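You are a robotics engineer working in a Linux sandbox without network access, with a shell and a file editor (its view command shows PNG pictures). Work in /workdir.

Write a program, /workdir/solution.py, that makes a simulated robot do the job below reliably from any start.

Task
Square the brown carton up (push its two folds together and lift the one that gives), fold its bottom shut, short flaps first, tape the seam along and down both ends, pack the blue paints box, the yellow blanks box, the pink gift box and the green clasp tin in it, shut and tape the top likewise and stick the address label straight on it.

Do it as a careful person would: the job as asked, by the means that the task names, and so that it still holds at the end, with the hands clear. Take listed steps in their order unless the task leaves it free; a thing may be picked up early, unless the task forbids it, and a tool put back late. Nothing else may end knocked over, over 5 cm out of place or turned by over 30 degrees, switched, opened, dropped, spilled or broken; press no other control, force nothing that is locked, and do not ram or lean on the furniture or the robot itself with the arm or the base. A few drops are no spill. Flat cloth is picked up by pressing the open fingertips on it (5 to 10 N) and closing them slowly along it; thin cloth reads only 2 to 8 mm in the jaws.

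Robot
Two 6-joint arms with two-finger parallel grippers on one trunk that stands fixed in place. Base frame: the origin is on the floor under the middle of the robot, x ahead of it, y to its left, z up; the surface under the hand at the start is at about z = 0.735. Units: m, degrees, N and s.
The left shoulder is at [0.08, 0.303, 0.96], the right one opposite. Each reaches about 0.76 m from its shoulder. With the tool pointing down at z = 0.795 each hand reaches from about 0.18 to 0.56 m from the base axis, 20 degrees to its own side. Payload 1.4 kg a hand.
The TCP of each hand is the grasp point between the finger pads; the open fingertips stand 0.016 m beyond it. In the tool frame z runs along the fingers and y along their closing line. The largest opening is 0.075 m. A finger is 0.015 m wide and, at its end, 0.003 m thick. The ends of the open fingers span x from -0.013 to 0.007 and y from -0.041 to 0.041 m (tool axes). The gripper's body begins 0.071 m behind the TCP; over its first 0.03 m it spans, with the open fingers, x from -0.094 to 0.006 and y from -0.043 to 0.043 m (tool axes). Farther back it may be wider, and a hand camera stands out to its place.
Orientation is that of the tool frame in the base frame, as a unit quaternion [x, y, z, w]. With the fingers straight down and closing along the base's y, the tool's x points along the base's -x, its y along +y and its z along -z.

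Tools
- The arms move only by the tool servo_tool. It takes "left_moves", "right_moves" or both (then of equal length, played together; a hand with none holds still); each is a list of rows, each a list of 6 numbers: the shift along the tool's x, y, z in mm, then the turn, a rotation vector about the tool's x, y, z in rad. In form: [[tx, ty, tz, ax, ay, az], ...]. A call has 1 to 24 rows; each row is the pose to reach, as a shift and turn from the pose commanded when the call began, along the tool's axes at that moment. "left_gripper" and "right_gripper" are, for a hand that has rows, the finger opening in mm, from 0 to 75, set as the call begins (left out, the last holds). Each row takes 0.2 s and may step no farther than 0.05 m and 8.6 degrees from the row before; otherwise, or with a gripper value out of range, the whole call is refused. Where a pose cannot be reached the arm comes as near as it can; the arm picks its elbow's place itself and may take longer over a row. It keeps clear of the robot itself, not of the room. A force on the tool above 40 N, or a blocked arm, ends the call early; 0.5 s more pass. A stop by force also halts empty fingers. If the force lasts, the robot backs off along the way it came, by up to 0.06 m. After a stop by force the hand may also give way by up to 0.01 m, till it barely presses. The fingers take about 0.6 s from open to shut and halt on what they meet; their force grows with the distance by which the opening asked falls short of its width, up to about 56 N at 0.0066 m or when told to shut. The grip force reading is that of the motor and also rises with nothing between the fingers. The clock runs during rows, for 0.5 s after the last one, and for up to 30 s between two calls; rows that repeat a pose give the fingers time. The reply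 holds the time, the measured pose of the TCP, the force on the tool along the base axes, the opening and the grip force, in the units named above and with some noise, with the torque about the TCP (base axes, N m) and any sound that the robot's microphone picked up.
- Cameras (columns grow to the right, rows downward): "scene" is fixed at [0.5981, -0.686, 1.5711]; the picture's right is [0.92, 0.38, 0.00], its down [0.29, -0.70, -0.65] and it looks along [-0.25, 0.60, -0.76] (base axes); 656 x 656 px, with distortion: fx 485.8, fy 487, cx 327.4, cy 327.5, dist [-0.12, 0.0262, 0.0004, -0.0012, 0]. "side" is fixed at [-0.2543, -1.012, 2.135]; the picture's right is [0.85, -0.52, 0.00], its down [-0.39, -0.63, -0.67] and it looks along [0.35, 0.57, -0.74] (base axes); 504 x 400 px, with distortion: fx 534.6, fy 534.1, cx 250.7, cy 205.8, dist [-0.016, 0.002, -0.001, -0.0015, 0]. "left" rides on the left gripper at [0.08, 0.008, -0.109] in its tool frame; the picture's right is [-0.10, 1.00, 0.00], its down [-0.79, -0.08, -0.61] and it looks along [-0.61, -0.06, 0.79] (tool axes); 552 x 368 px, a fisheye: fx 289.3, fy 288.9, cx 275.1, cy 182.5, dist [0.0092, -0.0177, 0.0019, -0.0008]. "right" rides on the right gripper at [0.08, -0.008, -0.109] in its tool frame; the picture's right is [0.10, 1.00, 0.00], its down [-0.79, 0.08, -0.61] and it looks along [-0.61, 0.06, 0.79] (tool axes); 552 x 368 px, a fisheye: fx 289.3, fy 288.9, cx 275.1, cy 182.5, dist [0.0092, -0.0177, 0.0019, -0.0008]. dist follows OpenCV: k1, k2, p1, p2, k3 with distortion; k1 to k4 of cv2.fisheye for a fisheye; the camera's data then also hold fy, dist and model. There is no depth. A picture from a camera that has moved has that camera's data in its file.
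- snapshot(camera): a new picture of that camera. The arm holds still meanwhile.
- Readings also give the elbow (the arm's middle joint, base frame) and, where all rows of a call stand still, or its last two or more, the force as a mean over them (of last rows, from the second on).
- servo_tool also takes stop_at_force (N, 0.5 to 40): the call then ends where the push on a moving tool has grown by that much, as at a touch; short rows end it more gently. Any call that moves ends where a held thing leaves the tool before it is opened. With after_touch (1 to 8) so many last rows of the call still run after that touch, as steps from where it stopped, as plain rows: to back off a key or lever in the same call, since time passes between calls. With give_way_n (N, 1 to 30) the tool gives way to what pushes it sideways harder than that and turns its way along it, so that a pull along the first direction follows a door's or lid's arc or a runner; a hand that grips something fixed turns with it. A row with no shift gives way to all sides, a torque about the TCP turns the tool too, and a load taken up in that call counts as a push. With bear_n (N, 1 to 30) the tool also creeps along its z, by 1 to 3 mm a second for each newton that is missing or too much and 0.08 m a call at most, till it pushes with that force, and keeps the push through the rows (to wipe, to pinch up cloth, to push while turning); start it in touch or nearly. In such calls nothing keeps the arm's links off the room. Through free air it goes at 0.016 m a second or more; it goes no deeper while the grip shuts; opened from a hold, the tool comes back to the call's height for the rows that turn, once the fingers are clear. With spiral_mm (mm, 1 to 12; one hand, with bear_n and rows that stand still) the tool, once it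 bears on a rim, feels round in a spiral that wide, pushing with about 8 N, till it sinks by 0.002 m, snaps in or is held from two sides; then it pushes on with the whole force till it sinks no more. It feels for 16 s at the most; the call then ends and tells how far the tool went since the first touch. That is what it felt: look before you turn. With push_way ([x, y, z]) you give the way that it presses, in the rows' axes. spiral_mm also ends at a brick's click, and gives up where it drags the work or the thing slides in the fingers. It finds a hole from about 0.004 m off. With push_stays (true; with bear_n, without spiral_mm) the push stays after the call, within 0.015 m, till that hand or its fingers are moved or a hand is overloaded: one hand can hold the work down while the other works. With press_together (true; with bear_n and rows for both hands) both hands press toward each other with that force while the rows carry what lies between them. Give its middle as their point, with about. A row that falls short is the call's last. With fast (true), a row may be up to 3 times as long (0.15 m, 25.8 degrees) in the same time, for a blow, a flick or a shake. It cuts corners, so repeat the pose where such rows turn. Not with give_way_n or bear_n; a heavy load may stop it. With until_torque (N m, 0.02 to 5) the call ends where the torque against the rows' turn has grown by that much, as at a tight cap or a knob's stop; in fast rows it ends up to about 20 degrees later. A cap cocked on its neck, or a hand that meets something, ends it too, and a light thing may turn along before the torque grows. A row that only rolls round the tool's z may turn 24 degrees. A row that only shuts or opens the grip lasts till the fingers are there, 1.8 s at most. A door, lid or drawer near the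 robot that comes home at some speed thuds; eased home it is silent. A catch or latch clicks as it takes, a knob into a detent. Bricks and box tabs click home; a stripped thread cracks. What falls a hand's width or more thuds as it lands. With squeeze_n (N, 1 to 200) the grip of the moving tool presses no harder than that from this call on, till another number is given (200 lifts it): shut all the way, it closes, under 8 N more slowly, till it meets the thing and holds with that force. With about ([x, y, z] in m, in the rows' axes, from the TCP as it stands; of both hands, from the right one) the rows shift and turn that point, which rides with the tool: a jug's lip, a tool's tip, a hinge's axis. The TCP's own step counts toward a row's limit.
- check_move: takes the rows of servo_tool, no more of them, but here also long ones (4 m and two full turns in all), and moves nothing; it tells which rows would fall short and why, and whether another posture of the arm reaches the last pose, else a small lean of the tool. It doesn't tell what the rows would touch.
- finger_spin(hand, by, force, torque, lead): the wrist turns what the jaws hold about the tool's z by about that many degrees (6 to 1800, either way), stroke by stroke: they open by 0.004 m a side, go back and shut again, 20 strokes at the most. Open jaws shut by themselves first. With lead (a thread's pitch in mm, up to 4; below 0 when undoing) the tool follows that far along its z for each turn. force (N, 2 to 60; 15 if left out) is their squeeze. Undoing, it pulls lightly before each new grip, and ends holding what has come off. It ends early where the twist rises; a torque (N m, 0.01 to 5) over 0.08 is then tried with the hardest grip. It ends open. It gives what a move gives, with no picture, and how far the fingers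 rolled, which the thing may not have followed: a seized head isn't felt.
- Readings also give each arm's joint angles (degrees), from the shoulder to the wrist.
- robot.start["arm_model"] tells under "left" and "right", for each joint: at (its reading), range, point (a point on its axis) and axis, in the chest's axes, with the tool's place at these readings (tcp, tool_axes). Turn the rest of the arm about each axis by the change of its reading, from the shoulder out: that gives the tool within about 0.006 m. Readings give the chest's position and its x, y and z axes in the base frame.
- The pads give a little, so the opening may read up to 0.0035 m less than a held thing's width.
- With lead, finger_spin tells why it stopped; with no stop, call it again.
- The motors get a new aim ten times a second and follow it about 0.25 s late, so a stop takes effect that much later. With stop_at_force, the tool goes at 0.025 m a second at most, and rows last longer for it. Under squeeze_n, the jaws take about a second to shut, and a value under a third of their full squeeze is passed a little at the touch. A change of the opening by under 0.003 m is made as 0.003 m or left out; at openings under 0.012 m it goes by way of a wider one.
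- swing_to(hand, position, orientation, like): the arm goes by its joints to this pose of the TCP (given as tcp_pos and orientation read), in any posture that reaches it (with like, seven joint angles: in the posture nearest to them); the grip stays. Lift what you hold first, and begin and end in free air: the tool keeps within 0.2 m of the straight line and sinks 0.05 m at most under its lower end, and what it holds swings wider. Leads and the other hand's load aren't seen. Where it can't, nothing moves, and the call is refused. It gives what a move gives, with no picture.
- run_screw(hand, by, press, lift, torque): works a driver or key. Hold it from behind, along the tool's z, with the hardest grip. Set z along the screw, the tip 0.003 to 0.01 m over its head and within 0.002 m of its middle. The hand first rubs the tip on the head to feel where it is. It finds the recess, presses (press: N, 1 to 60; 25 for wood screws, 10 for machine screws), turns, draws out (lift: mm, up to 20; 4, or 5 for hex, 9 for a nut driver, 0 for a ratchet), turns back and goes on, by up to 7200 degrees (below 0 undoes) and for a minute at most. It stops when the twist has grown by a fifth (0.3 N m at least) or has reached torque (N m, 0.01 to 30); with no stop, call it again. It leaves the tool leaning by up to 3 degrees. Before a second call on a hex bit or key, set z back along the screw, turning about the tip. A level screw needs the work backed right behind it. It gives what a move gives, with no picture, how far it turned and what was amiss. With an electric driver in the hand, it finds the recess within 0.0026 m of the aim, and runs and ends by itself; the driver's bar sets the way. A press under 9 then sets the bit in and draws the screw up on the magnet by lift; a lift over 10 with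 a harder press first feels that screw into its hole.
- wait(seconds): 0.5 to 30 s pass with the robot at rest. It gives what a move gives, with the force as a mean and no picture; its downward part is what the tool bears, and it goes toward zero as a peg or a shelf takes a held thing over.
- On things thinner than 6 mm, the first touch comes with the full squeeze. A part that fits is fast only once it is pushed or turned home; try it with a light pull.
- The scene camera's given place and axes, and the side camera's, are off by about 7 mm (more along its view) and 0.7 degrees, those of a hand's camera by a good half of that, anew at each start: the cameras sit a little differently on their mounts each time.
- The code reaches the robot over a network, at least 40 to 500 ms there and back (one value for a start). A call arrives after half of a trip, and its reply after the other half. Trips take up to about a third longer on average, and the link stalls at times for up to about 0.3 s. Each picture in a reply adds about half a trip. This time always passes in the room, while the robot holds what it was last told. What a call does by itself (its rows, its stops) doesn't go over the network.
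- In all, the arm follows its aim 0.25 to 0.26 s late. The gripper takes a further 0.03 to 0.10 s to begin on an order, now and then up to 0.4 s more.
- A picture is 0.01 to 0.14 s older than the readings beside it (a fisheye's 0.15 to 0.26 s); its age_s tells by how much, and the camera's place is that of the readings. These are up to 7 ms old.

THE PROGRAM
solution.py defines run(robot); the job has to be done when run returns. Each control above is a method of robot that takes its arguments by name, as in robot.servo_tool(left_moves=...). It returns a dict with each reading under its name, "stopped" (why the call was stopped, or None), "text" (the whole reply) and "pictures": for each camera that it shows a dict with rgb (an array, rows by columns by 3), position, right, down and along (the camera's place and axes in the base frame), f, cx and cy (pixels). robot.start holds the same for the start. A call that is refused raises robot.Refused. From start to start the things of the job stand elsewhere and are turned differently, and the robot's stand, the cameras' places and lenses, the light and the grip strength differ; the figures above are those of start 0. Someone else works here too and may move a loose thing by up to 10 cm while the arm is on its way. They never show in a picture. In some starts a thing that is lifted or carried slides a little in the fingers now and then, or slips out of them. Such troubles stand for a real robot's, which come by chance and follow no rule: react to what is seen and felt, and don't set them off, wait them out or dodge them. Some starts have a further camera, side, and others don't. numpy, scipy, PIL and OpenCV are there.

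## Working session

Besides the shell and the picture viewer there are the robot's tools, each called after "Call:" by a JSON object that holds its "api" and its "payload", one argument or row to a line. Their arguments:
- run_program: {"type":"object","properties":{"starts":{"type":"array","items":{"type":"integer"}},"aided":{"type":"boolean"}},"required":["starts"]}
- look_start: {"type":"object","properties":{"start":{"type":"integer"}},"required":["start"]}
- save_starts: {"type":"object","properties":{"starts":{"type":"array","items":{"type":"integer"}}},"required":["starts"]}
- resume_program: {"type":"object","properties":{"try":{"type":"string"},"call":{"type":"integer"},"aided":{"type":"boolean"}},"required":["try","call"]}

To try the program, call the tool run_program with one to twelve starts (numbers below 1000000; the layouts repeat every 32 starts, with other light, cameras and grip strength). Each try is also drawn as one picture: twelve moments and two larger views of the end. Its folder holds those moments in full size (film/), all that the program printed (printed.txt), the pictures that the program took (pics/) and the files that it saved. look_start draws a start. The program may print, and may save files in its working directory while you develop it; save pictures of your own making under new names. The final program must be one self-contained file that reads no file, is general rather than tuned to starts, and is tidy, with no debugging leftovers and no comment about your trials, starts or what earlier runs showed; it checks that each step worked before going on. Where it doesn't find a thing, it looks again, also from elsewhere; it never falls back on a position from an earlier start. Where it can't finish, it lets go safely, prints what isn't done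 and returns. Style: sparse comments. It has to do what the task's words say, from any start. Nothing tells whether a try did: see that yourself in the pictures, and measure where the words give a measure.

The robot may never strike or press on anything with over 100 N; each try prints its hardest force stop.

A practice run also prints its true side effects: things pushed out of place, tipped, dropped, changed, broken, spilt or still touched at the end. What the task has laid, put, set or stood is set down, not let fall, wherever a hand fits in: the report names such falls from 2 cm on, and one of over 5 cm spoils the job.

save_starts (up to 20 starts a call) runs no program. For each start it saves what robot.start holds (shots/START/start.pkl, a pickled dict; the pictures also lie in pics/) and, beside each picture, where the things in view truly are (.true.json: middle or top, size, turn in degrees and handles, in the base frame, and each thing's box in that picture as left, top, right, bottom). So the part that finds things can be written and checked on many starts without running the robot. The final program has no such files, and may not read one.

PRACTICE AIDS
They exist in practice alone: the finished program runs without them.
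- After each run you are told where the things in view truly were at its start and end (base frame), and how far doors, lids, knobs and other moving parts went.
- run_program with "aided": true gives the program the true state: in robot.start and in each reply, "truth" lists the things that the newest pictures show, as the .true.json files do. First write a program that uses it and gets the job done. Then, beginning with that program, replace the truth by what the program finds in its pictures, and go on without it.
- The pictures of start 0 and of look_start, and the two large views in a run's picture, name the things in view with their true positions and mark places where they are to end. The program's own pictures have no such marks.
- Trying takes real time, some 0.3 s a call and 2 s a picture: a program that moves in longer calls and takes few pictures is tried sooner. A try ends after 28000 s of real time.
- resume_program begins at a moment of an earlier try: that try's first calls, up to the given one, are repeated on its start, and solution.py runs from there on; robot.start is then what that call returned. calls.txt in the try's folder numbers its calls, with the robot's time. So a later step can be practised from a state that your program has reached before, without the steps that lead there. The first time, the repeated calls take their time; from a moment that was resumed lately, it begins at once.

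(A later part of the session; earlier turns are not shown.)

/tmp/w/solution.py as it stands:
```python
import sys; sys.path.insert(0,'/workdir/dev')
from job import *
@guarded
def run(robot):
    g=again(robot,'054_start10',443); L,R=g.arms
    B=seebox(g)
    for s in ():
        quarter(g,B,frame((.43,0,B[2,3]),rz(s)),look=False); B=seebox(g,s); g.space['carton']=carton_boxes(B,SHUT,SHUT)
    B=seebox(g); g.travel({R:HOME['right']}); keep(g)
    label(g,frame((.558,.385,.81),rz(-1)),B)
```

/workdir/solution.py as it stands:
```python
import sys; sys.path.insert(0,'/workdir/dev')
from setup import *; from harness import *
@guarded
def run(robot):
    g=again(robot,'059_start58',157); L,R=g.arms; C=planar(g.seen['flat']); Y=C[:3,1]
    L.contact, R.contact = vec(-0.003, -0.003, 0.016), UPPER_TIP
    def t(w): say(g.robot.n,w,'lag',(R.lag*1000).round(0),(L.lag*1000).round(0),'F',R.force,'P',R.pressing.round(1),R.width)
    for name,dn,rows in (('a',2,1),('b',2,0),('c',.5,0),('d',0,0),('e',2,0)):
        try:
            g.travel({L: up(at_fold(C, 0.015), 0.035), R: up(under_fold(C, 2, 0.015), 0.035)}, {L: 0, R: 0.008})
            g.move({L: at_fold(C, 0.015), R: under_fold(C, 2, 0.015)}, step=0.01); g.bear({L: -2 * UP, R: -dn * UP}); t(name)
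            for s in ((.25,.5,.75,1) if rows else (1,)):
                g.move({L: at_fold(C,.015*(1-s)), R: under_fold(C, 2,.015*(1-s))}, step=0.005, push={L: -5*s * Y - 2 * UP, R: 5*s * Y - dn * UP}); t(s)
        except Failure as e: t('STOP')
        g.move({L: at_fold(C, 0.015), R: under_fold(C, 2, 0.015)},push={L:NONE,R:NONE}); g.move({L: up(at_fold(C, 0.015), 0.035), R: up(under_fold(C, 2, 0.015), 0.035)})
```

```bash
cd /workdir; ls runs | tr '\n' ' '; for r in 025 029 031 039; do d=$(ls -d runs/${r}_* | head -1); echo "=== $d"; cat $d/solution.py 2>/dev/null | tail -n +2; done
```

```text
003_start10 004_start10 004_start13 004_start23 005_start10 006_start10 007_start10 008_start10 009_start10 010_start10 011_start10 012_start10 013_start10 014_start10 015_start10 016_start10 017_start10 018_start10 019_start10 020_start10 021_start10 022_start10 023_start10 024_start10 025_start10 026_start10 027_start10 028_start10 029_start10 030_start10 031_start10 032_start10 033_start10 034_start10 035_start10 036_start10 037_start10 038_start10 039_start10 040_start10 041_start10 042_start10 043_start10 044_start10 045_start10 046_start10 047_start10 048_start10 049_start10 049_start13 049_start23 050_start10 051_start10 052_start10 053_start10 054_start10 055_start10 056_start10 057_start10 058_start11 058_start12 058_start22 058_start29 058_start4 058_start8 059_start37 059_start44 059_start53 059_start58 059_start61 060_start58 === runs/025_start10
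from ex import *
@guarded
def run(robot):
    g=again(robot,'023_start10',53); L,R=g.arms; O=vec(0,0,0)
    C=frame((0.411,0.043,TABLE),rz(-3))
    def pinch(a,phi=15): return ry(a)@rz(phi)@down(0,90,-90)
    D=frame((0.45,-0.02,TABLE),rz(-158))
    g.move({R:[C@frame((-.085,.02,.27),pinch(35)),frame((.36,-.02,1.03),rz(-25)@pinch(65))]},step=.025)
    g.move({R:[frame((.37,-.08,1.02),rz(-80)@pinch(90)),D@frame((.075,0.02,.26),pinch(100))]},step=.025)
    g.move({R:D@frame((.075,0.02,.222),pinch(95))},step=.01)
    g.grip(R,40,rows=3); g.move({R:D@frame((.078,.02,.28),pinch(105))}); snap(g); keep(g)
    B=tbox(g); say(B[:3,3],heading(B[:3,0]))
    def short(a,r=.06,lean=25,gap=.004): return {L:on_flap(hinge(B,'+x'),a,r,.025,lean,0,1,gap),R:on_flap(hinge(B,'-x'),a,r,.025,lean,10,-1,gap)}
    P=short(0,gap=.025)
    g.move({R:frame((.40,-.17,1.02),down(22,20))},right_gripper=0); g.travel({L:up(P[L],.04),R:up(P[R],.03)},left_gripper=0); g.move(P); snap(g)
    for aa in ((0,15,30,45),(60,75,90),(105,120,135)):
        Q=[short(a,np.interp(a,(45,135),(.06,.05))) for a in aa]; g.move({a:[q[a] for q in Q] for a in g.arms},step=.01); rep(g,aa[-1],L,R); snap(g)
    keep(g)
    Q=[short(90,.05),short(80,.04,gap=.07)]; g.move({a:[q[a] for q in Q] for a in g.arms},step=.015); snap(g); keep(g)
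=== runs/029_start10
from ex import *
@guarded
def run(robot):
    g=again(robot,'025_start10',70); L,R=g.arms; O=vec(0,0,0)
    B=tbox(g); HS={L:hinge(B,'+x'),R:hinge(B,'-x')}
    def short(a,r=.06,lean=25,gap=.003): return {L:on_flap(HS[L],a,r,.025,lean,0,1,gap),R:on_flap(HS[R],a,r,.025,lean,5,-1,gap)}
    for a,l in ((150,8),(172,-10)):
        g.move(short(a,.058,l),step=.008,push={k:-4.5*normal(H,a) for k,H in HS.items()}); rep(g,a,L,R); snap(g)
    g.move(short(110,.05,15),step=.015,push={L:O,R:O}); g.move({a:a.within(T) for a,T in short(80,.03,25,gap=.085).items()}); snap(g); keep(g)
    B=tbox(g); HN,HF=hinge(B,'+y'),hinge(B,'-y')
    def long(a,gap=.003,h=0):
        r=np.interp(a,(45,90),(.055,.045))
        return {L:up(tip(arc(HF,a,r,0,gap),B[:3,:3]@rx(22)@down(180,50)),h),R:up(tip(arc(HN,a,r,0,gap),HN[:3,:3]@down(180,50)),h)}
    g.travel(long(0,.025,.05),right_gripper=70); g.move(long(0,.025)); snap(g)
    for a in (15,40,65,90):
        g.move(long(a),step=.008,push={L:-normal(HF,a)*a/22,R:-normal(HN,a)*a/22}); rep(g,a,L,R); snap(g)
    g.move(long(40,.02),push={L:O,R:O},step=.015); snap(g); keep(g)
    B=tbox(g); hold=lambda h:B@tip((.055,0,.053+h),down(180,55))
    g.move({R:shifted(R.goal,(-.05,-.10,.04)),L:up(L.goal,.03)}); g.move({L:hold(.07)},left_gripper=72); g.move({L:hold(.035)},step=.01)
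    g.move({L:hold(0)},push={L:vec(0,0,-10)},step=.008); rep(g,'hold',L); snap(g); keep(g)
=== runs/031_start10
from ex import *
@guarded
def run(robot):
    g=again(robot,'029_start10',77); L,R=g.arms; O=vec(0,0,0); Z=vec(0,0,1)
    B=tbox(g); H={R:hinge(B,'+y'),L:hinge(B,'-y')}; Y=B[:3,1]
    def near(a,gap=.002,r=.06): return tip(arc(H[R],a,r,.012,gap),H[R][:3,:3]@down(180,np.interp(a,(0,90),(70,45))))
    def far(a,w,r=.05,gap=.002): return tip(arc(H[L],a,r,.062,gap),B[:3,:3]@down(180,55),(-.003,w/2,.016))
    g.travel({L:up(far(0,0,gap=0),.06),R:up(near(0,.025),.05)},right_gripper=70,left_gripper=60); g.move({L:far(0,0,gap=0),R:near(0,.025)})
    g.move({R:near(0),L:L.goal},step=.008,left_gripper=0); snap(g); keep(g)
    for F in (4,6,8,10):
        g.move({R:near(18),L:L.goal},rows=2,push={R:-Y*F-Z,L:Y*F-Z*2}); rep(g,F,L,R); snap(g)
        closed=((L.pose-L.goal)[:3,3]-(R.pose-R.goal)[:3,3])@Y; say(closed)
        if closed>0.005: break
    for a in (40,65,90):
        f=-normal(H[R],a)*3; g.move({R:near(a,r=.055),L:L.goal},step=.008,push={R:f,L:-Y*(f@Y)-Z}); rep(g,a,L,R); snap(g)
    g.move({R:R.goal,L:L.goal},rows=2,push={R:-Z*12,L:O},left_gripper=60); rep(g,'pin',L,R); snap(g); keep(g)
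    L.contact=vec(-.003,.03,.016); g.move({L:far(0,.06,.06)},step=.01)
    for F in (4,6,8,10):
        g.move({R:R.goal,L:far(18,.06,.06)},rows=2,push={L:Y*F-Z,R:-Y*F*.7-Z*12}); rep(g,F,L,R); snap(g)
        closed=((L.pose-L.goal)[:3,3]-(R.pose-R.goal)[:3,3])@Y; say(closed)
        if closed>0.005: break
    for a,r in ((40,.055),(65,.05),(90,.045)):
        f=-normal(H[L],a)*3; g.move({R:R.goal,L:far(a,.06,r)},step=.008,push={L:f,R:-Y*(f@Y)*.5-Z*8}); rep(g,a,L,R); snap(g)
    L.contact=TIP; g.move({R:R.goal,L:L.goal},rows=2,push={L:-Z*10,R:O})
    g.move({R:shifted(R.goal,(-.02,-.10,.06))}); rep(g,'hold',L); snap(g); keep(g)
=== runs/039_start10
from ex import *
@guarded
def run(robot):
    g=again(robot,'031_start10',97); L,R=g.arms; O=vec(0,0,0); Z=vec(0,0,1)
    B=tbox(g); H={R:hinge(B,'+y'),L:hinge(B,'-y')}; Y=B[:3,1]
    def far(a,tw,w=0,gap=0,r=.05,lean=55): return tip(arc(H[L],a,r,.068,gap),B[:3,:3]@rx(-tw)@down(180,lean),(-.003,w/2,.016))
    g.move({L:far(0,0)},rows=3,left_gripper=0)
    g.move({L:[far(b,b+3) for b in range(10,61,10)]+[far(48,48),far(35,35)]},step=.008,swing=5,push={L:-Z*1}); L.contact=vec(-.003,.025,.016)
    g.move({L:far(35,0,.05,.002,.057)},swing=5,left_gripper=50); snap(g); B=tbox(g); H[L]=hinge(B,'-y')
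    for a,F in ((55,4),(72,6.5),(90,8.5)):
        g.move({L:far(a,0,.05,.002,.06)},step=.008,push={L:-normal(H[L],a)*F}); rep(g,a,L,R); snap(g)
    L.contact=TIP; B=tbox(g); say('L in box',at(inv(B),at(L.pose,TIP)))
    hold=lambda lean:tip(at(B,(.07,0,.053)),B[:3,:3]@down(180,lean))
    g.move({L:hold(55)},rows=3,push={L:-Z*12})
    g.move({R:R.goal,L:hold(50)},rows=3,push={L:-Z*16,R:O})
    g.move({R:shifted(R.goal,(-.02,-.10,.06))}); snap(g)
    g.move({L:hold(30)},rows=3,push={L:-Z*20}); rep(g,'hold',L); snap(g); keep(g); say('L in box',at(inv(tbox(g)),at(L.pose,TIP)))
    if g.robot.truth['brown carton front bottom flap']['now']<84: return
    G=frame((0.55,-0.40,0.764),rz(-82)); V=frame((-0.052,-0.021,-0.006),down(180))
    g.move({R:frame((.33,-.25,.95),down(0,20))})
    say(take_gun(g,G,V)); snap(g); keep(g)
    B=tbox(g); s=heading(B[:3,0]); X=B[:3,0]
    P=lambda x,z: at(B,(x,0,z))
    g.move({R:up(R.goal,.1)})
    g.travel({R:gun_at(P(-.19,.06),s,120)@V}); snap(g); keep(g); tr(g,'red tape gun')
```

```bash
cd /workdir; for r in 029 031 039; do d=$(ls -d runs/${r}_* | head -1); echo "=== $d"; cut -c1-170 $d/log.txt | head -60; done
```

```text
=== runs/029_start10
71 150 l miss [-5. 11. -3.] dq [ 0.3 -0.   0.4  1.8  1.4  1.3] F [-3.3  1.3  0.5] P [-1.1  2.  -2.1] w 0.0
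71 150 r miss [ 4. -7. -0.] dq [-0.5  0.8 -1.5  1.3 -1.8  1.2] F [-6.8 -0.9  0. ] P [ 1.4 -1.7 -3.4] w 0.0
72  C[0.52, 0.018, 0.861] y114 t90 bbfk=-6.2 btfk=0.9 bwk=91.9 fbf=-1.5 lbf=156.6 ltf=1.1 lw=88.1 rbf=157.7 rtf=-0 rw=88.1
73 172 l miss [-3.  4.  2.] dq [ 0.1 -0.4  0.6  0.8  0.3 -0.4] F [-3.4  1.3 -0.7] P [-1.5  3.4 -0.8] w 0.0
73 172 r miss [ 1. -1.  8.] dq [-0.5 -0.  -1.8  2.   0.4  0.9] F [-2.7  2.2  1.3] P [ 2.1 -2.8 -3.3] w 0.0
74  C[0.517, 0.021, 0.862] y114 t90 bbfk=-6 btfk=0.9 bwk=91.1 fbf=-1.5 lbf=172 ltf=1.1 lw=88.9 rbf=172 rtf=-0 rw=88.9
77  C[0.515, 0.016, 0.861] y114 t90 bbfk=-6 btfk=1.2 bwk=91.5 fbf=-1.4 lbf=94.6 ltf=1.1 lw=88.5 rbf=95.2 rtf=-0 rw=88.5
== checkpoint 77 
80  C[0.515, 0.016, 0.861] y114 t90 bbfk=-6 btfk=1.3 bwk=91.5 fbf=-0.7 ftf=0.1 in[0.445, -0.015, 0.906] y114 lbf=94.6 lw=88.5 rbf=95.2 rtf=-0 rw=88.5
81 15 l miss [19. 10. -4.] dq [ 1.   0.4 -0.1 -2.7  3.  -0.7] F [10.4  0.7  1. ] P [-3.7 -1.4  0.5] w 0.0
81 15 r miss [ -7.  -2. -11.] dq [ 0.2  0.5  0.5  1.3  1.2 -1.2] F [-5.6 -4.6 -1.6] P [ 0.6 -0.5  1.9] w 0.0706
82  C[0.523, 0.02, 0.861] y117 t90 bbfk=1.7 btfk=1.1 bwk=92.6 fbf=5.3 ftf=0.1 in[0.455, -0.015, 0.906] y117 lbf=94.6 lw=87.4 rbf=95.2 rw=87.4
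83 40 l miss [34. 16.  5.] dq [ 1.9 -0.3 -0.2 -5.   4.5  0.3] F [11.9  3.4  2.9] P [-6.  -3.3 -1.8] w 0.0
83 40 r miss [-22. -13. -27.] dq [ 0.5  0.8  1.3  5.4  1.4 -1. ] F [-10.4  -5.8  -1. ] P [4.5 1.3 1.2] w 0.0706
84  C[0.525, 0.021, 0.861] y118 t90 bbfk=6.9 btfk=0.3 bwk=92.6 fbf=11.6 ftf=1.2 in[0.457, -0.014, 0.906] y118 lbf=94.6 lw=87.4 rbf=95.2 rw=87.4
85 65 l miss [46. 21. 18.] dq [ 2.6 -1.2 -0.8 -6.3  5.5  0.5] F [9.8 4.2 6.3] P [-6.1 -5.3 -5.6] w 0.0
85 65 r miss [-29. -18. -24.] dq [ 0.5 -0.1  0.8  8.4  1.6 -1. ] F [-9.3 -4.   8.9] P [ 8.5  4.2 -4.5] w 0.0704
86  C[0.529, 0.024, 0.861] y118 t90 bbfk=3.2 btfk=-3.3 bwk=92.6 fbf=16.4 ftf=4.8 in[0.461, -0.012, 0.906] y118 lbf=94.6 lw=87.4 rbf=95.2 rw=87.4
87 90 l miss [58. 20. 25.] dq [ 2.6 -1.3 -1.3 -8.4  7.3  0.3] F [6.6 6.3 9.2] P [-6.7 -3.6 -6.2] w 0.0
87 90 r miss [-21. -13.  -7.] dq [ 0.5 -1.4 -0.2  7.5  1.2 -2. ] F [-10.7  -4.4  14.7] P [ 10.    5.7 -10.7] w 0.0704
88  C[0.539, 0.029, 0.86] y118 t90 bbfk=1.6 btfk=-11.6 bwk=92.6 fbf=23.3 ftf=12.8 in[0.472, -0.007, 0.905] y118 lbf=94.6 lw=87.4 rbf=95.2 rtf=-0 rw=87.4
90  C[0.522, 0.03, 0.88] y113 t97 bbfk=5.2 btfk=0.2 bwk=87.6 fbf=10.8 ftf=0.8 in[0.447, -0.002, 0.914] y113 lbf=94.2 lw=92.4 rbf=94.8 rtf=-0 rw=92.4
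== checkpoint 90 
94 hold l miss [30.  2. 32.] dq [ 1.1 -1.4 -1.3 -5.4  1.9  1.3] F [ 2.4  4.4 18. ] P [ -0.2  -3.4 -14.5] w 0.0716
95  C[0.468, 0.007, 0.901] y118 t110 bbfk=1.4 bwk=92.6 fbf=19.8 ftf=0.8 in[0.391, -0.034, 0.917] y118 lbf=94.1 lw=87.4 rbf=94.6 rtf=-0.8 rw=87.4
== checkpoint 95 
real time 42
=== runs/031_start10
81  C[0.517, 0.021, 0.862] y113 t90 bbfk=-2.1 btfk=1.1 bwk=92.6 fbf=1.9 ftf=0.1 in[0.447, -0.01, 0.906] y113 lbf=94.6 lw=87.4 rbf=95.2 rtf=-0 rw=87.4
== checkpoint 81 
82 4 l miss [ 6.  3. -4.] dq [ 0.4  0.6  0.5 -1.7  0.2  1.4] F [3.3 0.7 2.6] P [-5.2 -1.7 -1.4] w 0.0025
82 4 r miss [-3.  0. -8.] dq [ 0.   0.8 -0.3  1.4  0.4  1.1] F [-6.6 -3.9 -0.5] P [2.4 0.5 1.1] w 0.0698
83  C[0.52, 0.023, 0.862] y114 t88 bbfk=9.1 btfk=1.1 bwk=92.6 fbf=4 ftf=0.3 in[0.451, -0.008, 0.908] y114 lbf=94.6 lw=87.4 rbf=95.2 rw=87.4
-0.008540616559372332
84 6 l miss [ 5.  2. -4.] dq [ 0.3  0.6  0.5 -1.6  0.1  1.3] F [4.6 2.3 3.1] P [-7.  -2.2 -1.3] w 0.0025
84 6 r miss [-3.  0. -9.] dq [-0.1  0.9 -0.5  2.   0.6  1.7] F [-7.7 -3.5  0.3] P [3.6 1.1 1.8] w 0.0698
85  C[0.52, 0.023, 0.861] y114 t88 bbfk=8.9 btfk=1.1 bwk=92.6 fbf=4 ftf=0.3 in[0.451, -0.008, 0.908] y114 lbf=94.6 lw=87.4 rbf=95.2 rw=87.4
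-0.007851817129245887
86 8 l miss [ 4.  1. -5.] dq [ 0.3  0.6  0.5 -1.5 -0.   1.2] F [5.4 3.  4.3] P [-8.7 -3.1 -1.4] w 0.0025
86 8 r miss [-2.  2. -6.] dq [-0.1  0.9 -0.9  2.   0.6  1.7] F [-9.1 -4.8  0.2] P [5.4 1.9 1.7] w 0.0698
87  C[0.52, 0.023, 0.861] y114 t88 bbfk=10.4 btfk=1.1 bwk=92.6 fbf=4 ftf=0.3 in[0.451, -0.008, 0.908] y114 lbf=94.6 lw=87.4 rbf=95.2 rw=87.4
-0.0056486334649803755
88 10 l miss [ 3.  1. -5.] dq [ 0.2  0.6  0.5 -1.2 -0.2  1.2] F [5.4 3.8 3.8] P [-10.3  -3.7  -1.3] w 0.0027
88 10 r miss [ 2.  3. -0.] dq [-0.4  0.9 -1.2  0.9  0.5  1.7] F [-8.8 -5.3  0.4] P [4.7 1.7 2.4] w 0.0698
89  C[0.52, 0.023, 0.861] y114 t89 bbfk=15.2 btfk=1.1 bwk=92.6 fbf=3.9 ftf=0.3 in[0.451, -0.009, 0.908] y114 lbf=94.6 lw=87.4 rbf=95.2 rw=87.4
0.0006522518503108929
90 40 l miss [ 7.  3. -4.] dq [ 0.5  0.6  0.5 -1.8  0.3  1.4] F [2.8 0.7 1.6] P [-3.7 -1.3 -0.5] w 0.0027
90 40 r miss [ 2.  6. 10.] dq [ 0.2 -0.4 -0.7 -0.5 -0.2  1.8] F [-7.9 -3.7  4.7] P [ 4.2  1.7 -3.8] w 0.0697
91  C[0.523, 0.025, 0.861] y115 t90 bbfk=30.8 btfk=-0.6 bwk=92.6 fbf=2.7 ftf=3.2 in[0.453, -0.007, 0.906] y115 lbf=94.6 lw=87.4 rbf=95.2 rw=87.4
92 65 l miss [ 8.  4. -4.] dq [ 0.6  0.6  0.5 -1.9  0.4  1.4] F [1.6 0.1 2.6] P [-2.8 -1.2 -0.7] w 0.0027
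92 65 r miss [ 3.  7. 11.] dq [ 0.2 -0.4 -0.8 -0.9 -0.1  1.4] F [-6.3 -1.6  4.1] P [ 2.7  0.9 -4.6] w 0.0697
93  C[0.523, 0.025, 0.861] y115 t90 bbfk=59.3 btfk=-0.8 bwk=92.6 fbf=2.7 ftf=3.3 in[0.453, -0.007, 0.906] y115 lbf=94.6 lw=87.4 rbf=95.2 rw=87.4
94 90 l miss [ 8.  4. -4.] dq [ 0.6  0.6  0.5 -2.   0.4  1.5] F [-1.3 -0.3  2. ] P [-1.7 -0.6 -0.6] w 0.0025
94 90 r miss [ 5.  8. 11.] dq [ 0.2 -0.4 -0.9 -0.9  0.   0.9] F [-3.4 -1.4  5.4] P [ 1.3  0.2 -5.1] w 0.0697
95  C[0.523, 0.025, 0.861] y115 t90 bbfk=88.4 btfk=-0.8 bwk=92.6 fbf=2.6 ftf=3.3 in[0.453, -0.007, 0.906] y115 lbf=94.6 ltf=1 lw=87.4 rbf=95.2 rw=87.4
96 pin l miss [ 5.  2. -3.] dq [ 0.6  0.6  0.5 -1.7 -0.7  1.5] F [0.9 0.5 1.9] P [-0.8 -1.  -0.6] w 0.0605
96 pin r miss [2. 7. 6.] dq [ 0.2  0.3 -1.5  0.7  0.5  1.1] F [-2.  -0.7 13.2] P [  1.8   0.5 -13. ] w 0.0697
97  C[0.522, 0.024, 0.861] y115 t90 bbfk=90.4 btfk=-0.2 bwk=92.5 fbf=1.3 in[0.453, -0.008, 0.906] y115 lbf=94.6 ltf=1 lw=87.5 rbf=95.2 rw=87.5
== checkpoint 97 
99 4 l miss [7. 3. 5.] dq [ 0.4 -0.3  0.  -1.4  0.9 -0.5] F [9.7 0.8 2.4] P [-4.4 -2.4 -1.7] w 0.0608
99 4 r miss [3. 5. 7.] dq [-0.1  0.3 -1.8  1.1  0.4  1. ] F [-5.8 -0.3 14.9] P [  4.1   2.3 -12.9] w 0.0697
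100  C[0.514, 0.022, 0.861] y115 t90 bbfk=90.5 btfk=5.5 bwk=92.6 fbf=10.9 in[0.445, -0.011, 0.906] y115 lbf=94.5 ltf=1 lw=87.4 rbf=95.2 rw=87.4
-0.002482455676349084
101 6 l miss [5. 1. 4.] dq [ 0.2 -0.4  0.2 -1.4  0.9 -1. ] F [8.  3.  1.3] P [-6.4 -2.6 -1.3] w 0.0608
101 6 r miss [4. 5. 7.] dq [-0.1  0.3 -1.8  1.   0.3  0.9] F [-6.3 -3.  13.4] P [  5.3   2.9 -12.8] w 0.0697
102  C[0.514, 0.022, 0.861] y115 t90 bbfk=90.5 btfk=5.5 bwk=92.6 fbf=12.1 in[0.445, -0.011, 0.906] y115 lbf=94.5 ltf=1 lw=87.4 rbf=95.2 rw=87.4
0.0002015978423729184
103 8 l miss [3. 0. 3.] dq [-0.  -0.5  0.3 -1.2  0.9 -1.2] F [9.5 2.9 1.6] P [-8.2 -2.9 -1. ] w 0.061
103 8 r miss [5. 4. 7.] dq [-0.2  0.3 -1.8  0.9  0.2  0.9] F [-7.6 -2.8 14.4] P [  6.3   3.5 -12.6] w 0.0697
104  C[0.514, 0.022, 0.861] y115 t90 bbfk=90.5 btfk=5.5 bwk=92.6 fbf=14.2 in[0.445, -0.011, 0.906] y115 lbf=94.5 ltf=1 lw=87.4 rbf=95.2 rw=87.4
0.002989338315931314
105 10 l miss [-4. -2.  3.] dq [-0.5 -0.7  0.3 -0.   0.4 -1.3] F [7.3 2.5 1.8] P [-9.  -2.8 -0.7] w 0.061
105 10 r miss [5. 4. 7.] dq [-0.2  0.3 -1.8  0.9  0.1  0.9] F [-7.8 -3.  14.4] P [  7.6   4.1 -12.5] w 0.0697
106  C[0.514, 0.022, 0.861] y115 t90 bbfk=90.5 btfk=5.4 bwk=92.6 fbf=22.4 in[0.444, -0.011, 0.906] y115 lbf=94.5 ltf=1 lw=87.4 rbf=95.2 rw=87.4
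0.010316447813110842
107 40 l miss [12.  5. 15.] dq [ 0.8 -1.1 -0.6 -1.5  1.5 -0.6] F [6.2 1.9 4.1] P [-1.1 -4.3 -5.3] w 0.0607
107 40 r miss [4. 5. 8.] dq [-0.1  0.3 -1.9  1.1  0.2  1. ] F [-2.1 -1.4 12.5] P [ 2.5  1.6 -9.4] w 0.0697
108  C[0.514, 0.022, 0.861] y115 t90 bbfk=90.5 btfk=5.3 bwk=92.6 fbf=21 in[0.444, -0.011, 0.906] y115 lbf=94.5 ltf=1 lw=87.4 rbf=95.2 rw=87.4
109 65 l miss [27.  8. 24.] dq [ 1.3 -1.5 -0.7 -4.2  3.2  0.2] F [5.5 2.6 5.9] P [-1.6 -4.7 -6.9] w 0.0608
109 65 r miss [4. 5. 7.] dq [-0.1  0.3 -1.9  1.1  0.3  1. ] F [-3.7 -1.1 10.7] P [ 2.   1.3 -9.4] w 0.0697
110  C[0.514, 0.022, 0.861] y115 t90 bbfk=90.5 btfk=5.3 bwk=92.6 fbf=19.8 in[0.444, -0.011, 0.906] y115 lbf=94.5 ltf=1 lw=87.4 rbf=95.2 rw=87.4
111 90 l miss [38.  8. 24.] dq [ 1.3 -0.3 -1.5 -5.9  4.9 -0.4] F [5.  2.4 7.1] P [-5.8 -1.1 -3.7] w 0.0608
111 90 r miss [4. 5. 7.] dq [-0.1  0.3 -1.9  1.2  0.3  1. ] F [-3.4 -0.1 13.5] P [ 1.5  1.1 -9.4] w 0.0697
112  C[0.514, 0.022, 0.861] y115 t90 bbfk=90.5 btfk=5.5 bwk=92.6 fbf=14.7 in[0.444, -0.011, 0.906] y115 lbf=94.5 ltf=1 lw=87.4 rbf=95.2 rtf=-0 rw=87.4
114 hold l miss [  4.  14. -23.] dq [ 0.2  2.   0.8 -0.2  5.1 -1.8] F [1.9 0.1 7.6] P [-5.8  2.9 -1.4] w 0.0605
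115  C[0.489, 0.009, 0.862] y122 t90 bbfk=53.3 btfk=4.2 bwk=91.9 fbf=7.1 ftf=-2.2 in[0.424, -0.032, 0.906] y122 lbf=94.5 lw=88.1 rbf=129.5 rtf=-0 rw=88.1
== checkpoint 115 
real time 43
=== runs/039_start10
101  C[0.509, 0.036, 0.861] y116 t90 bbfk=90.5 btfk=2.7 bwk=88.2 fbf=31.1 lbf=94.9 lw=91.8 rbf=95.2 rw=91.8
102 55 l miss [10.  6.  2.] dq [ 0.5 -0.2  0.4 -1.9  2.1 -0.4] F [7.9 1.2 1.8] P [-4.  -1.8 -2.9] w 0.0504
102 55 r miss [-1.  6.  6.] dq [ 0.2  0.3 -2.1  2.4  0.9  0.8] F [-4.  0. 16.] P [  3.3   1.5 -14.3] w 0.0695
103  C[0.503, 0.038, 0.861] y118 t90 bbfk=90.5 btfk=2.7 bwk=88.3 fbf=44.7 lbf=94.9 lw=91.7 rbf=95.2 rw=91.7
104 72 l miss [9. 5. 5.] dq [ 0.6 -0.6  0.3 -1.6  1.8 -0.6] F [5.  2.3 7.1] P [-2.1 -2.9 -7.4] w 0.0502
104 72 r miss [-2.  5.  5.] dq [ 0.2  0.3 -2.1  2.5  0.9  0.8] F [-2.2 -0.2 13.9] P [  3.4   1.6 -14.3] w 0.0697
105  C[0.503, 0.038, 0.861] y118 t90 bbfk=90.5 btfk=2.8 bwk=88.3 fbf=65.2 lbf=94.9 lw=91.7 rbf=95.2 rw=91.7
106 90 l miss [ 9. -2.  4.] dq [ 0.   0.5 -0.5 -1.9  1.3 -1.9] F [ 0.2 -0.1 12.1] P [-2.6  1.6 -6.7] w 0.05
106 90 r miss [-1.  6.  6.] dq [ 0.2  0.3 -2.1  2.4  0.9  0.8] F [-2.3  0.3 13.9] P [  3.3   1.5 -14.3] w 0.0697
107  C[0.503, 0.038, 0.861] y118 t90 bbfk=90.5 btfk=2.8 bwk=88.3 fbf=90.5 lbf=95.1 lw=91.7 rbf=95.2 rw=91.7
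L in box [ 0.06  -0.004  0.057]
111  C[0.503, 0.038, 0.861] y118 t90 bbfk=90.5 bwk=88.3 fbf=89.6 lbf=95.4 lw=91.7 rbf=95.2 rw=91.7
112 hold l miss [ 8. -9.  2.] dq [ 0.1  1.  -1.1 -1.6 -1.3  0.6] F [ 1.9 -1.9 18.5] P [ -0.8   0.8 -19.4] w 0.05
113  C[0.503, 0.038, 0.861] y118 t90 bbfk=90.5 bwk=88.4 fbf=90.2 lbf=95.4 lw=91.6 rbf=95.2 rw=91.6
== checkpoint 113 
L in box [ 0.058 -0.003  0.055]
0.0218
119  C[0.503, 0.038, 0.861] y119 t90 bbfk=90.5 bwk=88.5 fbf=90 lbf=95.4 rbf=95.2 rw=91.5
== checkpoint 119 
123  C[0.503, 0.038, 0.861] y119 t90 bbfk=90.5 bwk=88.5 fbf=89.8 lbf=95.4 rbf=95.2 rw=91.5
== checkpoint 123 
123 red tape gun {'centre': [0.571, -0.26, 1.017], 'size': [0.307, 0.125, 0.058], 'yaw': 123.0, 'tilt': 88, 'foot_top_z': [0.853, 1.181], 'handles': [[0.591, -0.289, 1.10
real time 64
```

```bash
cd /workdir; for r in 043 044 045 046 047 048 050 051 052 053 054 055 056 057; do d=$(ls -d runs/${r}_* | head -1); echo "=== $d"; cat $d/solution.py 2>/dev/null | tail -n +4 | cut -c1-260; done | head -120
```

```text
=== runs/043_start10
def run(robot):
    g=again(robot,'039_start10',123); L,R=g.arms
    B=seebox(g); say(B[:3,3])
    tape_pass(g,B,0,True); snap(g); keep(g)
    G=frame((0.55,-0.40,0.764),rz(-82))
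    g.move({R:gun_at(at(B,(-.2,0,.11)),119,115)@REVERSED})
    g.travel({R:up(G@REVERSED,.17)}); g.move({R:up(G@REVERSED,.07)}); lay_gun(g,G,REVERSED); tr(g,'red tape gun')
    g.move({R:frame((.33,-.25,.98),down(0,20))})
    B=seebox(g); keep(g)
    quarter(g,B,frame(B[:3,3],rz(40))); B=seebox(g,40); keep(g)
    quarter(g,B,frame(B[:3,3],rz(-55))); B=seebox(g); keep(g)
=== runs/044_start10
def run(robot):
    g=again(robot,'039_start10',123); L,R=g.arms
    B=seebox(g); say(B[:3,3])
    tape_pass(g,B,0,True); snap(g); keep(g)
    if g.robot.truth['brown carton front bottom flap']['now']<84: return
    G=frame((0.55,-0.40,0.764),rz(-82))
    g.move({R:gun_at(at(B,(-.2,0,.11)),119,115)@REVERSED})
    g.travel({R:up(G@REVERSED,.17)}); g.move({R:up(G@REVERSED,.07)}); lay_gun(g,G,REVERSED); tr(g,'red tape gun')
    g.move({R:frame((.33,-.25,.98),down(0,20))})
    B=seebox(g); keep(g)
    quarter(g,B,frame(B[:3,3],rz(40))); B=seebox(g,40); keep(g)
    quarter(g,B,frame(B[:3,3],rz(-55))); B=seebox(g); keep(g)
=== runs/045_start10
def run(robot):
    g=again(robot,'039_start10',123); L,R=g.arms
    B=seebox(g); say(B[:3,3])
    tape_pass(g,B,0,True); snap(g); keep(g)
    if g.robot.truth['brown carton front bottom flap']['now']<84: return
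    G=frame((0.55,-0.40,0.764),rz(-82))
    g.move({R:gun_at(at(B,(-.2,0,.11)),119,115)@REVERSED})
    g.travel({R:up(G@REVERSED,.17)}); g.move({R:up(G@REVERSED,.07)}); lay_gun(g,G,REVERSED); tr(g,'red tape gun')
    g.move({R:frame((.33,-.25,.98),down(0,20))})
    B=seebox(g); keep(g)
    quarter(g,B,frame(B[:3,3],rz(40))); B=seebox(g,40); keep(g)
    quarter(g,B,frame(B[:3,3],rz(-55))); B=seebox(g); keep(g)
=== runs/046_start10
def run(robot):
    g=again(robot,'045_start10',189); L,R=g.arms
    B=seebox(g); say(B[:3,3],heading(B[:3,0]))
    hold=lambda h:tip(at(B,(.07,0,.053+h)),B[:3,:3]@down(180,30))
    g.move({L:L.within(up(L.goal,.03)),R:frame((.33,-.25,.98),down(0,20))}); g.travel({L:hold(.04)},left_gripper=50); g.move({L:hold(0)},step=.012); g.move({L:hold(0)},rows=2,push={L:-UP*12})
    G=frame((0.546,-0.41,0.764),rz(-85)); s=heading(B[:3,0])
    say(take_gun(g,G,REVERSED)); g.move({R:up(R.goal,.1)}); g.travel({R:gun_at(at(B,(-.19,0,.1)),s,120)@REVERSED}); keep(g)
    B=seebox(g); tape_pass(g,B,0,False); snap(g); keep(g)
    G=frame((0.55,-0.40,0.764),rz(-82))
    g.move({R:gun_at(at(B,(-.2,0,.11)),s,115)@REVERSED})
    g.travel({R:up(G@REVERSED,.17)}); g.move({R:up(G@REVERSED,.07)}); lay_gun(g,G,REVERSED); tr(g,'red tape gun')
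    g.move({L:L.goal},rows=2,push={L:O}); g.move({R:frame((.40,-.25,.98),down(0,20)),L:L.within(shifted(L.goal,B[:3,0]*.09+UP*.03))})
    B=seebox(g); keep(g); c=B[:3,3]
    roll(g,c,heading(B[:3,0]),True,vec(.45,0,0)); tr(g,'brown carton'); keep(g)
    roll(g,vec(.45,0,0),heading(B[:3,0]),False,vec(.45,0,0)); tr(g,'brown carton'); keep(g)
=== runs/047_start10
def run(robot):
    g=again(robot,'046_start10',201); L,R=g.arms; true_space(g)
    B=seebox(g); s=heading(B[:3,0]); g.space['carton']=carton_boxes(B,SHUT)
    tape_pass(g,B,0,False); snap(g); keep(g)
    G=frame((0.55,-0.40,0.764),rz(-82))
    g.travel({R:up(G@REVERSED,.07)}); lay_gun(g,G,REVERSED); g.space['gun']=gun_boxes(G)
    g.move({L:L.goal},rows=2,push={L:O}); g.move({L:L.within(shifted(L.goal,B[:3,0]*.03+UP*.03))})
    B=seebox(g); keep(g); c=B[:3,3]
    roll(g,c,heading(B[:3,0]),True,vec(.45,0,0)); keep(g)
    roll(g,vec(.45,0,0),heading(B[:3,0]),False,vec(.45,0,0)); keep(g)
=== runs/048_start10
def run(robot):
    g=again(robot,'047_start10',221); L,R=g.arms
    G=frame((0.55,-0.40,0.764),rz(-82))
    g.travel({R:up(G@REVERSED,.07)}); lay_gun(g,G,REVERSED); g.space['gun']=gun_boxes(G)
    B=seebox(g); g.move({L:L.goal},rows=2,push={L:O}); g.move({L:L.within(shifted(L.goal,B[:3,0]*.03+UP*.03))})
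    keep(g); W=vec(.425,.01,112); M=vec(.44,0,112)
    roll(g,vec(*B[:2,3],heading(B[:3,0])),True,M); roll(g,M,False,W)
    g.travel({L:frame((.33,.33,.95),down(0)),R:frame((.33,-.28,.95),down(0))}); g.flipped=-1; B=upright(g); say(B[:3,3]); keep(g)
    for name,a in (('blue paints box',((-.035,-.057,-.062),.037,30,15)),('yellow blanks box',((-.04,-.061,-.068),-.037,30,-15)),('pink gift box',((0,.003,-.006),-.037,-4,-15,.02)),('green clasp tin',((.025,.028,.022),.028,10,6))):
        B=upright(g); g.space['carton']=carton_boxes(B,low=SHUT); pack(g,name,B,*a); keep(g)
        if 'pink' in name: g.travel({L:frame((.33,.33,.95),down(0))})
    g.travel({R:frame((.33,-.28,.95),down(0))}); snap(g); keep(g)
=== runs/050_start10
def run(robot):
    g=again(robot,'048_start10',232); L,R=g.arms
    B=seebox(g); W=frame((.425,.01,TABLE),rz(112)); flip(g,B,W)
    g.travel({L:frame((.33,.33,.95),down(0)),R:frame((.33,-.28,.95),down(0))}); B=upright(g); say(B[:3,3]); keep(g)
    for name,a in (('blue paints box',((-.035,-.057,-.058),.037,30,15)),('yellow blanks box',((-.04,-.061,-.063),-.037,30,-15)),('pink gift box',((0,.003,.0),-.037,-4,-15,.02)),('green clasp tin',((.025,.028,.022),.028,10,6))):
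        B=upright(g); g.space['carton']=carton_boxes(B,low=SHUT); pack(g,name,B,*a); keep(g)
        if 'pink' in name: g.travel({L:frame((.33,.33,.95),down(0))})
    g.travel({R:frame((.33,-.28,.95),down(0))}); snap(g); keep(g)
=== runs/051_start10
def run(robot):
    g=again(robot,'050_start10',232) if 0 else again(robot,'048_start10',232); L,R=g.arms
    B=seebox(g); s=heading(B[:3,0]); F=frame((*B[:2,3],TABLE),rz(s))@frame((0,-.077,0)); g.space['carton']=carton_boxes(B,SHUT)
    sq=lambda s,f:{k:-k.side*(rz(s)@vec(1,0,0))*f for k in g.arms}
    def where(t):
        snap(g,q=1); T=g.robot.truth; c=(vec(*T['brown carton left wall']['centre'])+vec(*T['brown carton right wall']['centre']))/2; a=T['brown carton']
        Rm=rz(a['yaw']+180)@rx(a['tilt']-90); say(g.robot.n,t,'tilt',a['tilt']-90,'c',c,[((at(k.pose,TIP)-c)@Rm*1000).round(0) for k in g.arms],[k.pressing.round(1) for k in g.arms],[T[k]['now'] for k in T if 'top flap' in k])
    P0=at(F,(0,.13,.128)); g.travel(pivots(g,P0,s,.022),left_gripper=0,right_gripper=0); g.settle(L,R)
    g.move(pivots(g,P0,s),step=.008,push=sq(s,1)); g.move(pivots(g,P0,s),rows=2,push=sq(s,4)); where('clasp')
    for z,a in ((.15,118),(.17,108),(.185,98),(.20,98),(.22,98)):
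        g.move(pivots(g,vec(.42,0,TABLE+z),a),step=.012,push=sq(a,4)); where(z)
    P=vec(.42,0,TABLE+.22)
    for f in (3,2.2):
        g.move(pivots(g,P,98),rows=2,push=sq(98,f)); where(f)
    g.move(pivots(g,P,98),rows=2,push=sq(98,4))
    for a in (25,50):
        g.move({k:frame(P)@frame(R=turn(rz(98)@vec(1,0,0),a))@frame(-P)@T for k,T in pivots(g,P,98).items()}); where(('turn',a))
=== runs/052_start10
def run(robot):
    g=again(robot,'048_start10',232); L,R=g.arms
    B=seebox(g); W=frame((.425,.01,TABLE),rz(112)); flip(g,B,W)
    g.travel({L:frame((.33,.33,.95),down(0)),R:frame((.33,-.28,.95),down(0))}); B=upright(g); say(B[:3,3]); keep(g)
    if B[2,3]>.8: return
    for name,a in (('blue paints box',((-.035,-.057,-.058),.037,30,15)),('yellow blanks box',((-.04,-.061,-.063),-.037,30,-15)),('pink gift box',((0,.003,.0),-.037,-4,-15,.02)),('green clasp tin',((.025,.028,.022),.028,10,6))):
        B=upright(g); g.space['carton']=carton_boxes(B,low=SHUT); pack(g,name,B,*a); keep(g)
        if 'pink' in name: g.travel({L:frame((.33,.33,.95),down(0))})
    g.travel({R:frame((.33,-.28,.95),down(0))}); snap(g); keep(g)
=== runs/053_start10
def run(robot):
    g=again(robot,'052_start10',304); L,R=g.arms
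    for name,a in (('pink gift box',((0,.003,.0),-.037,-4,-15,.015)),('green clasp tin',((.025,.028,.022),.028,10,6))):
        B=upright(g); g.space['carton']=carton_boxes(B,low=SHUT); pack(g,name,B,*a); keep(g)
```

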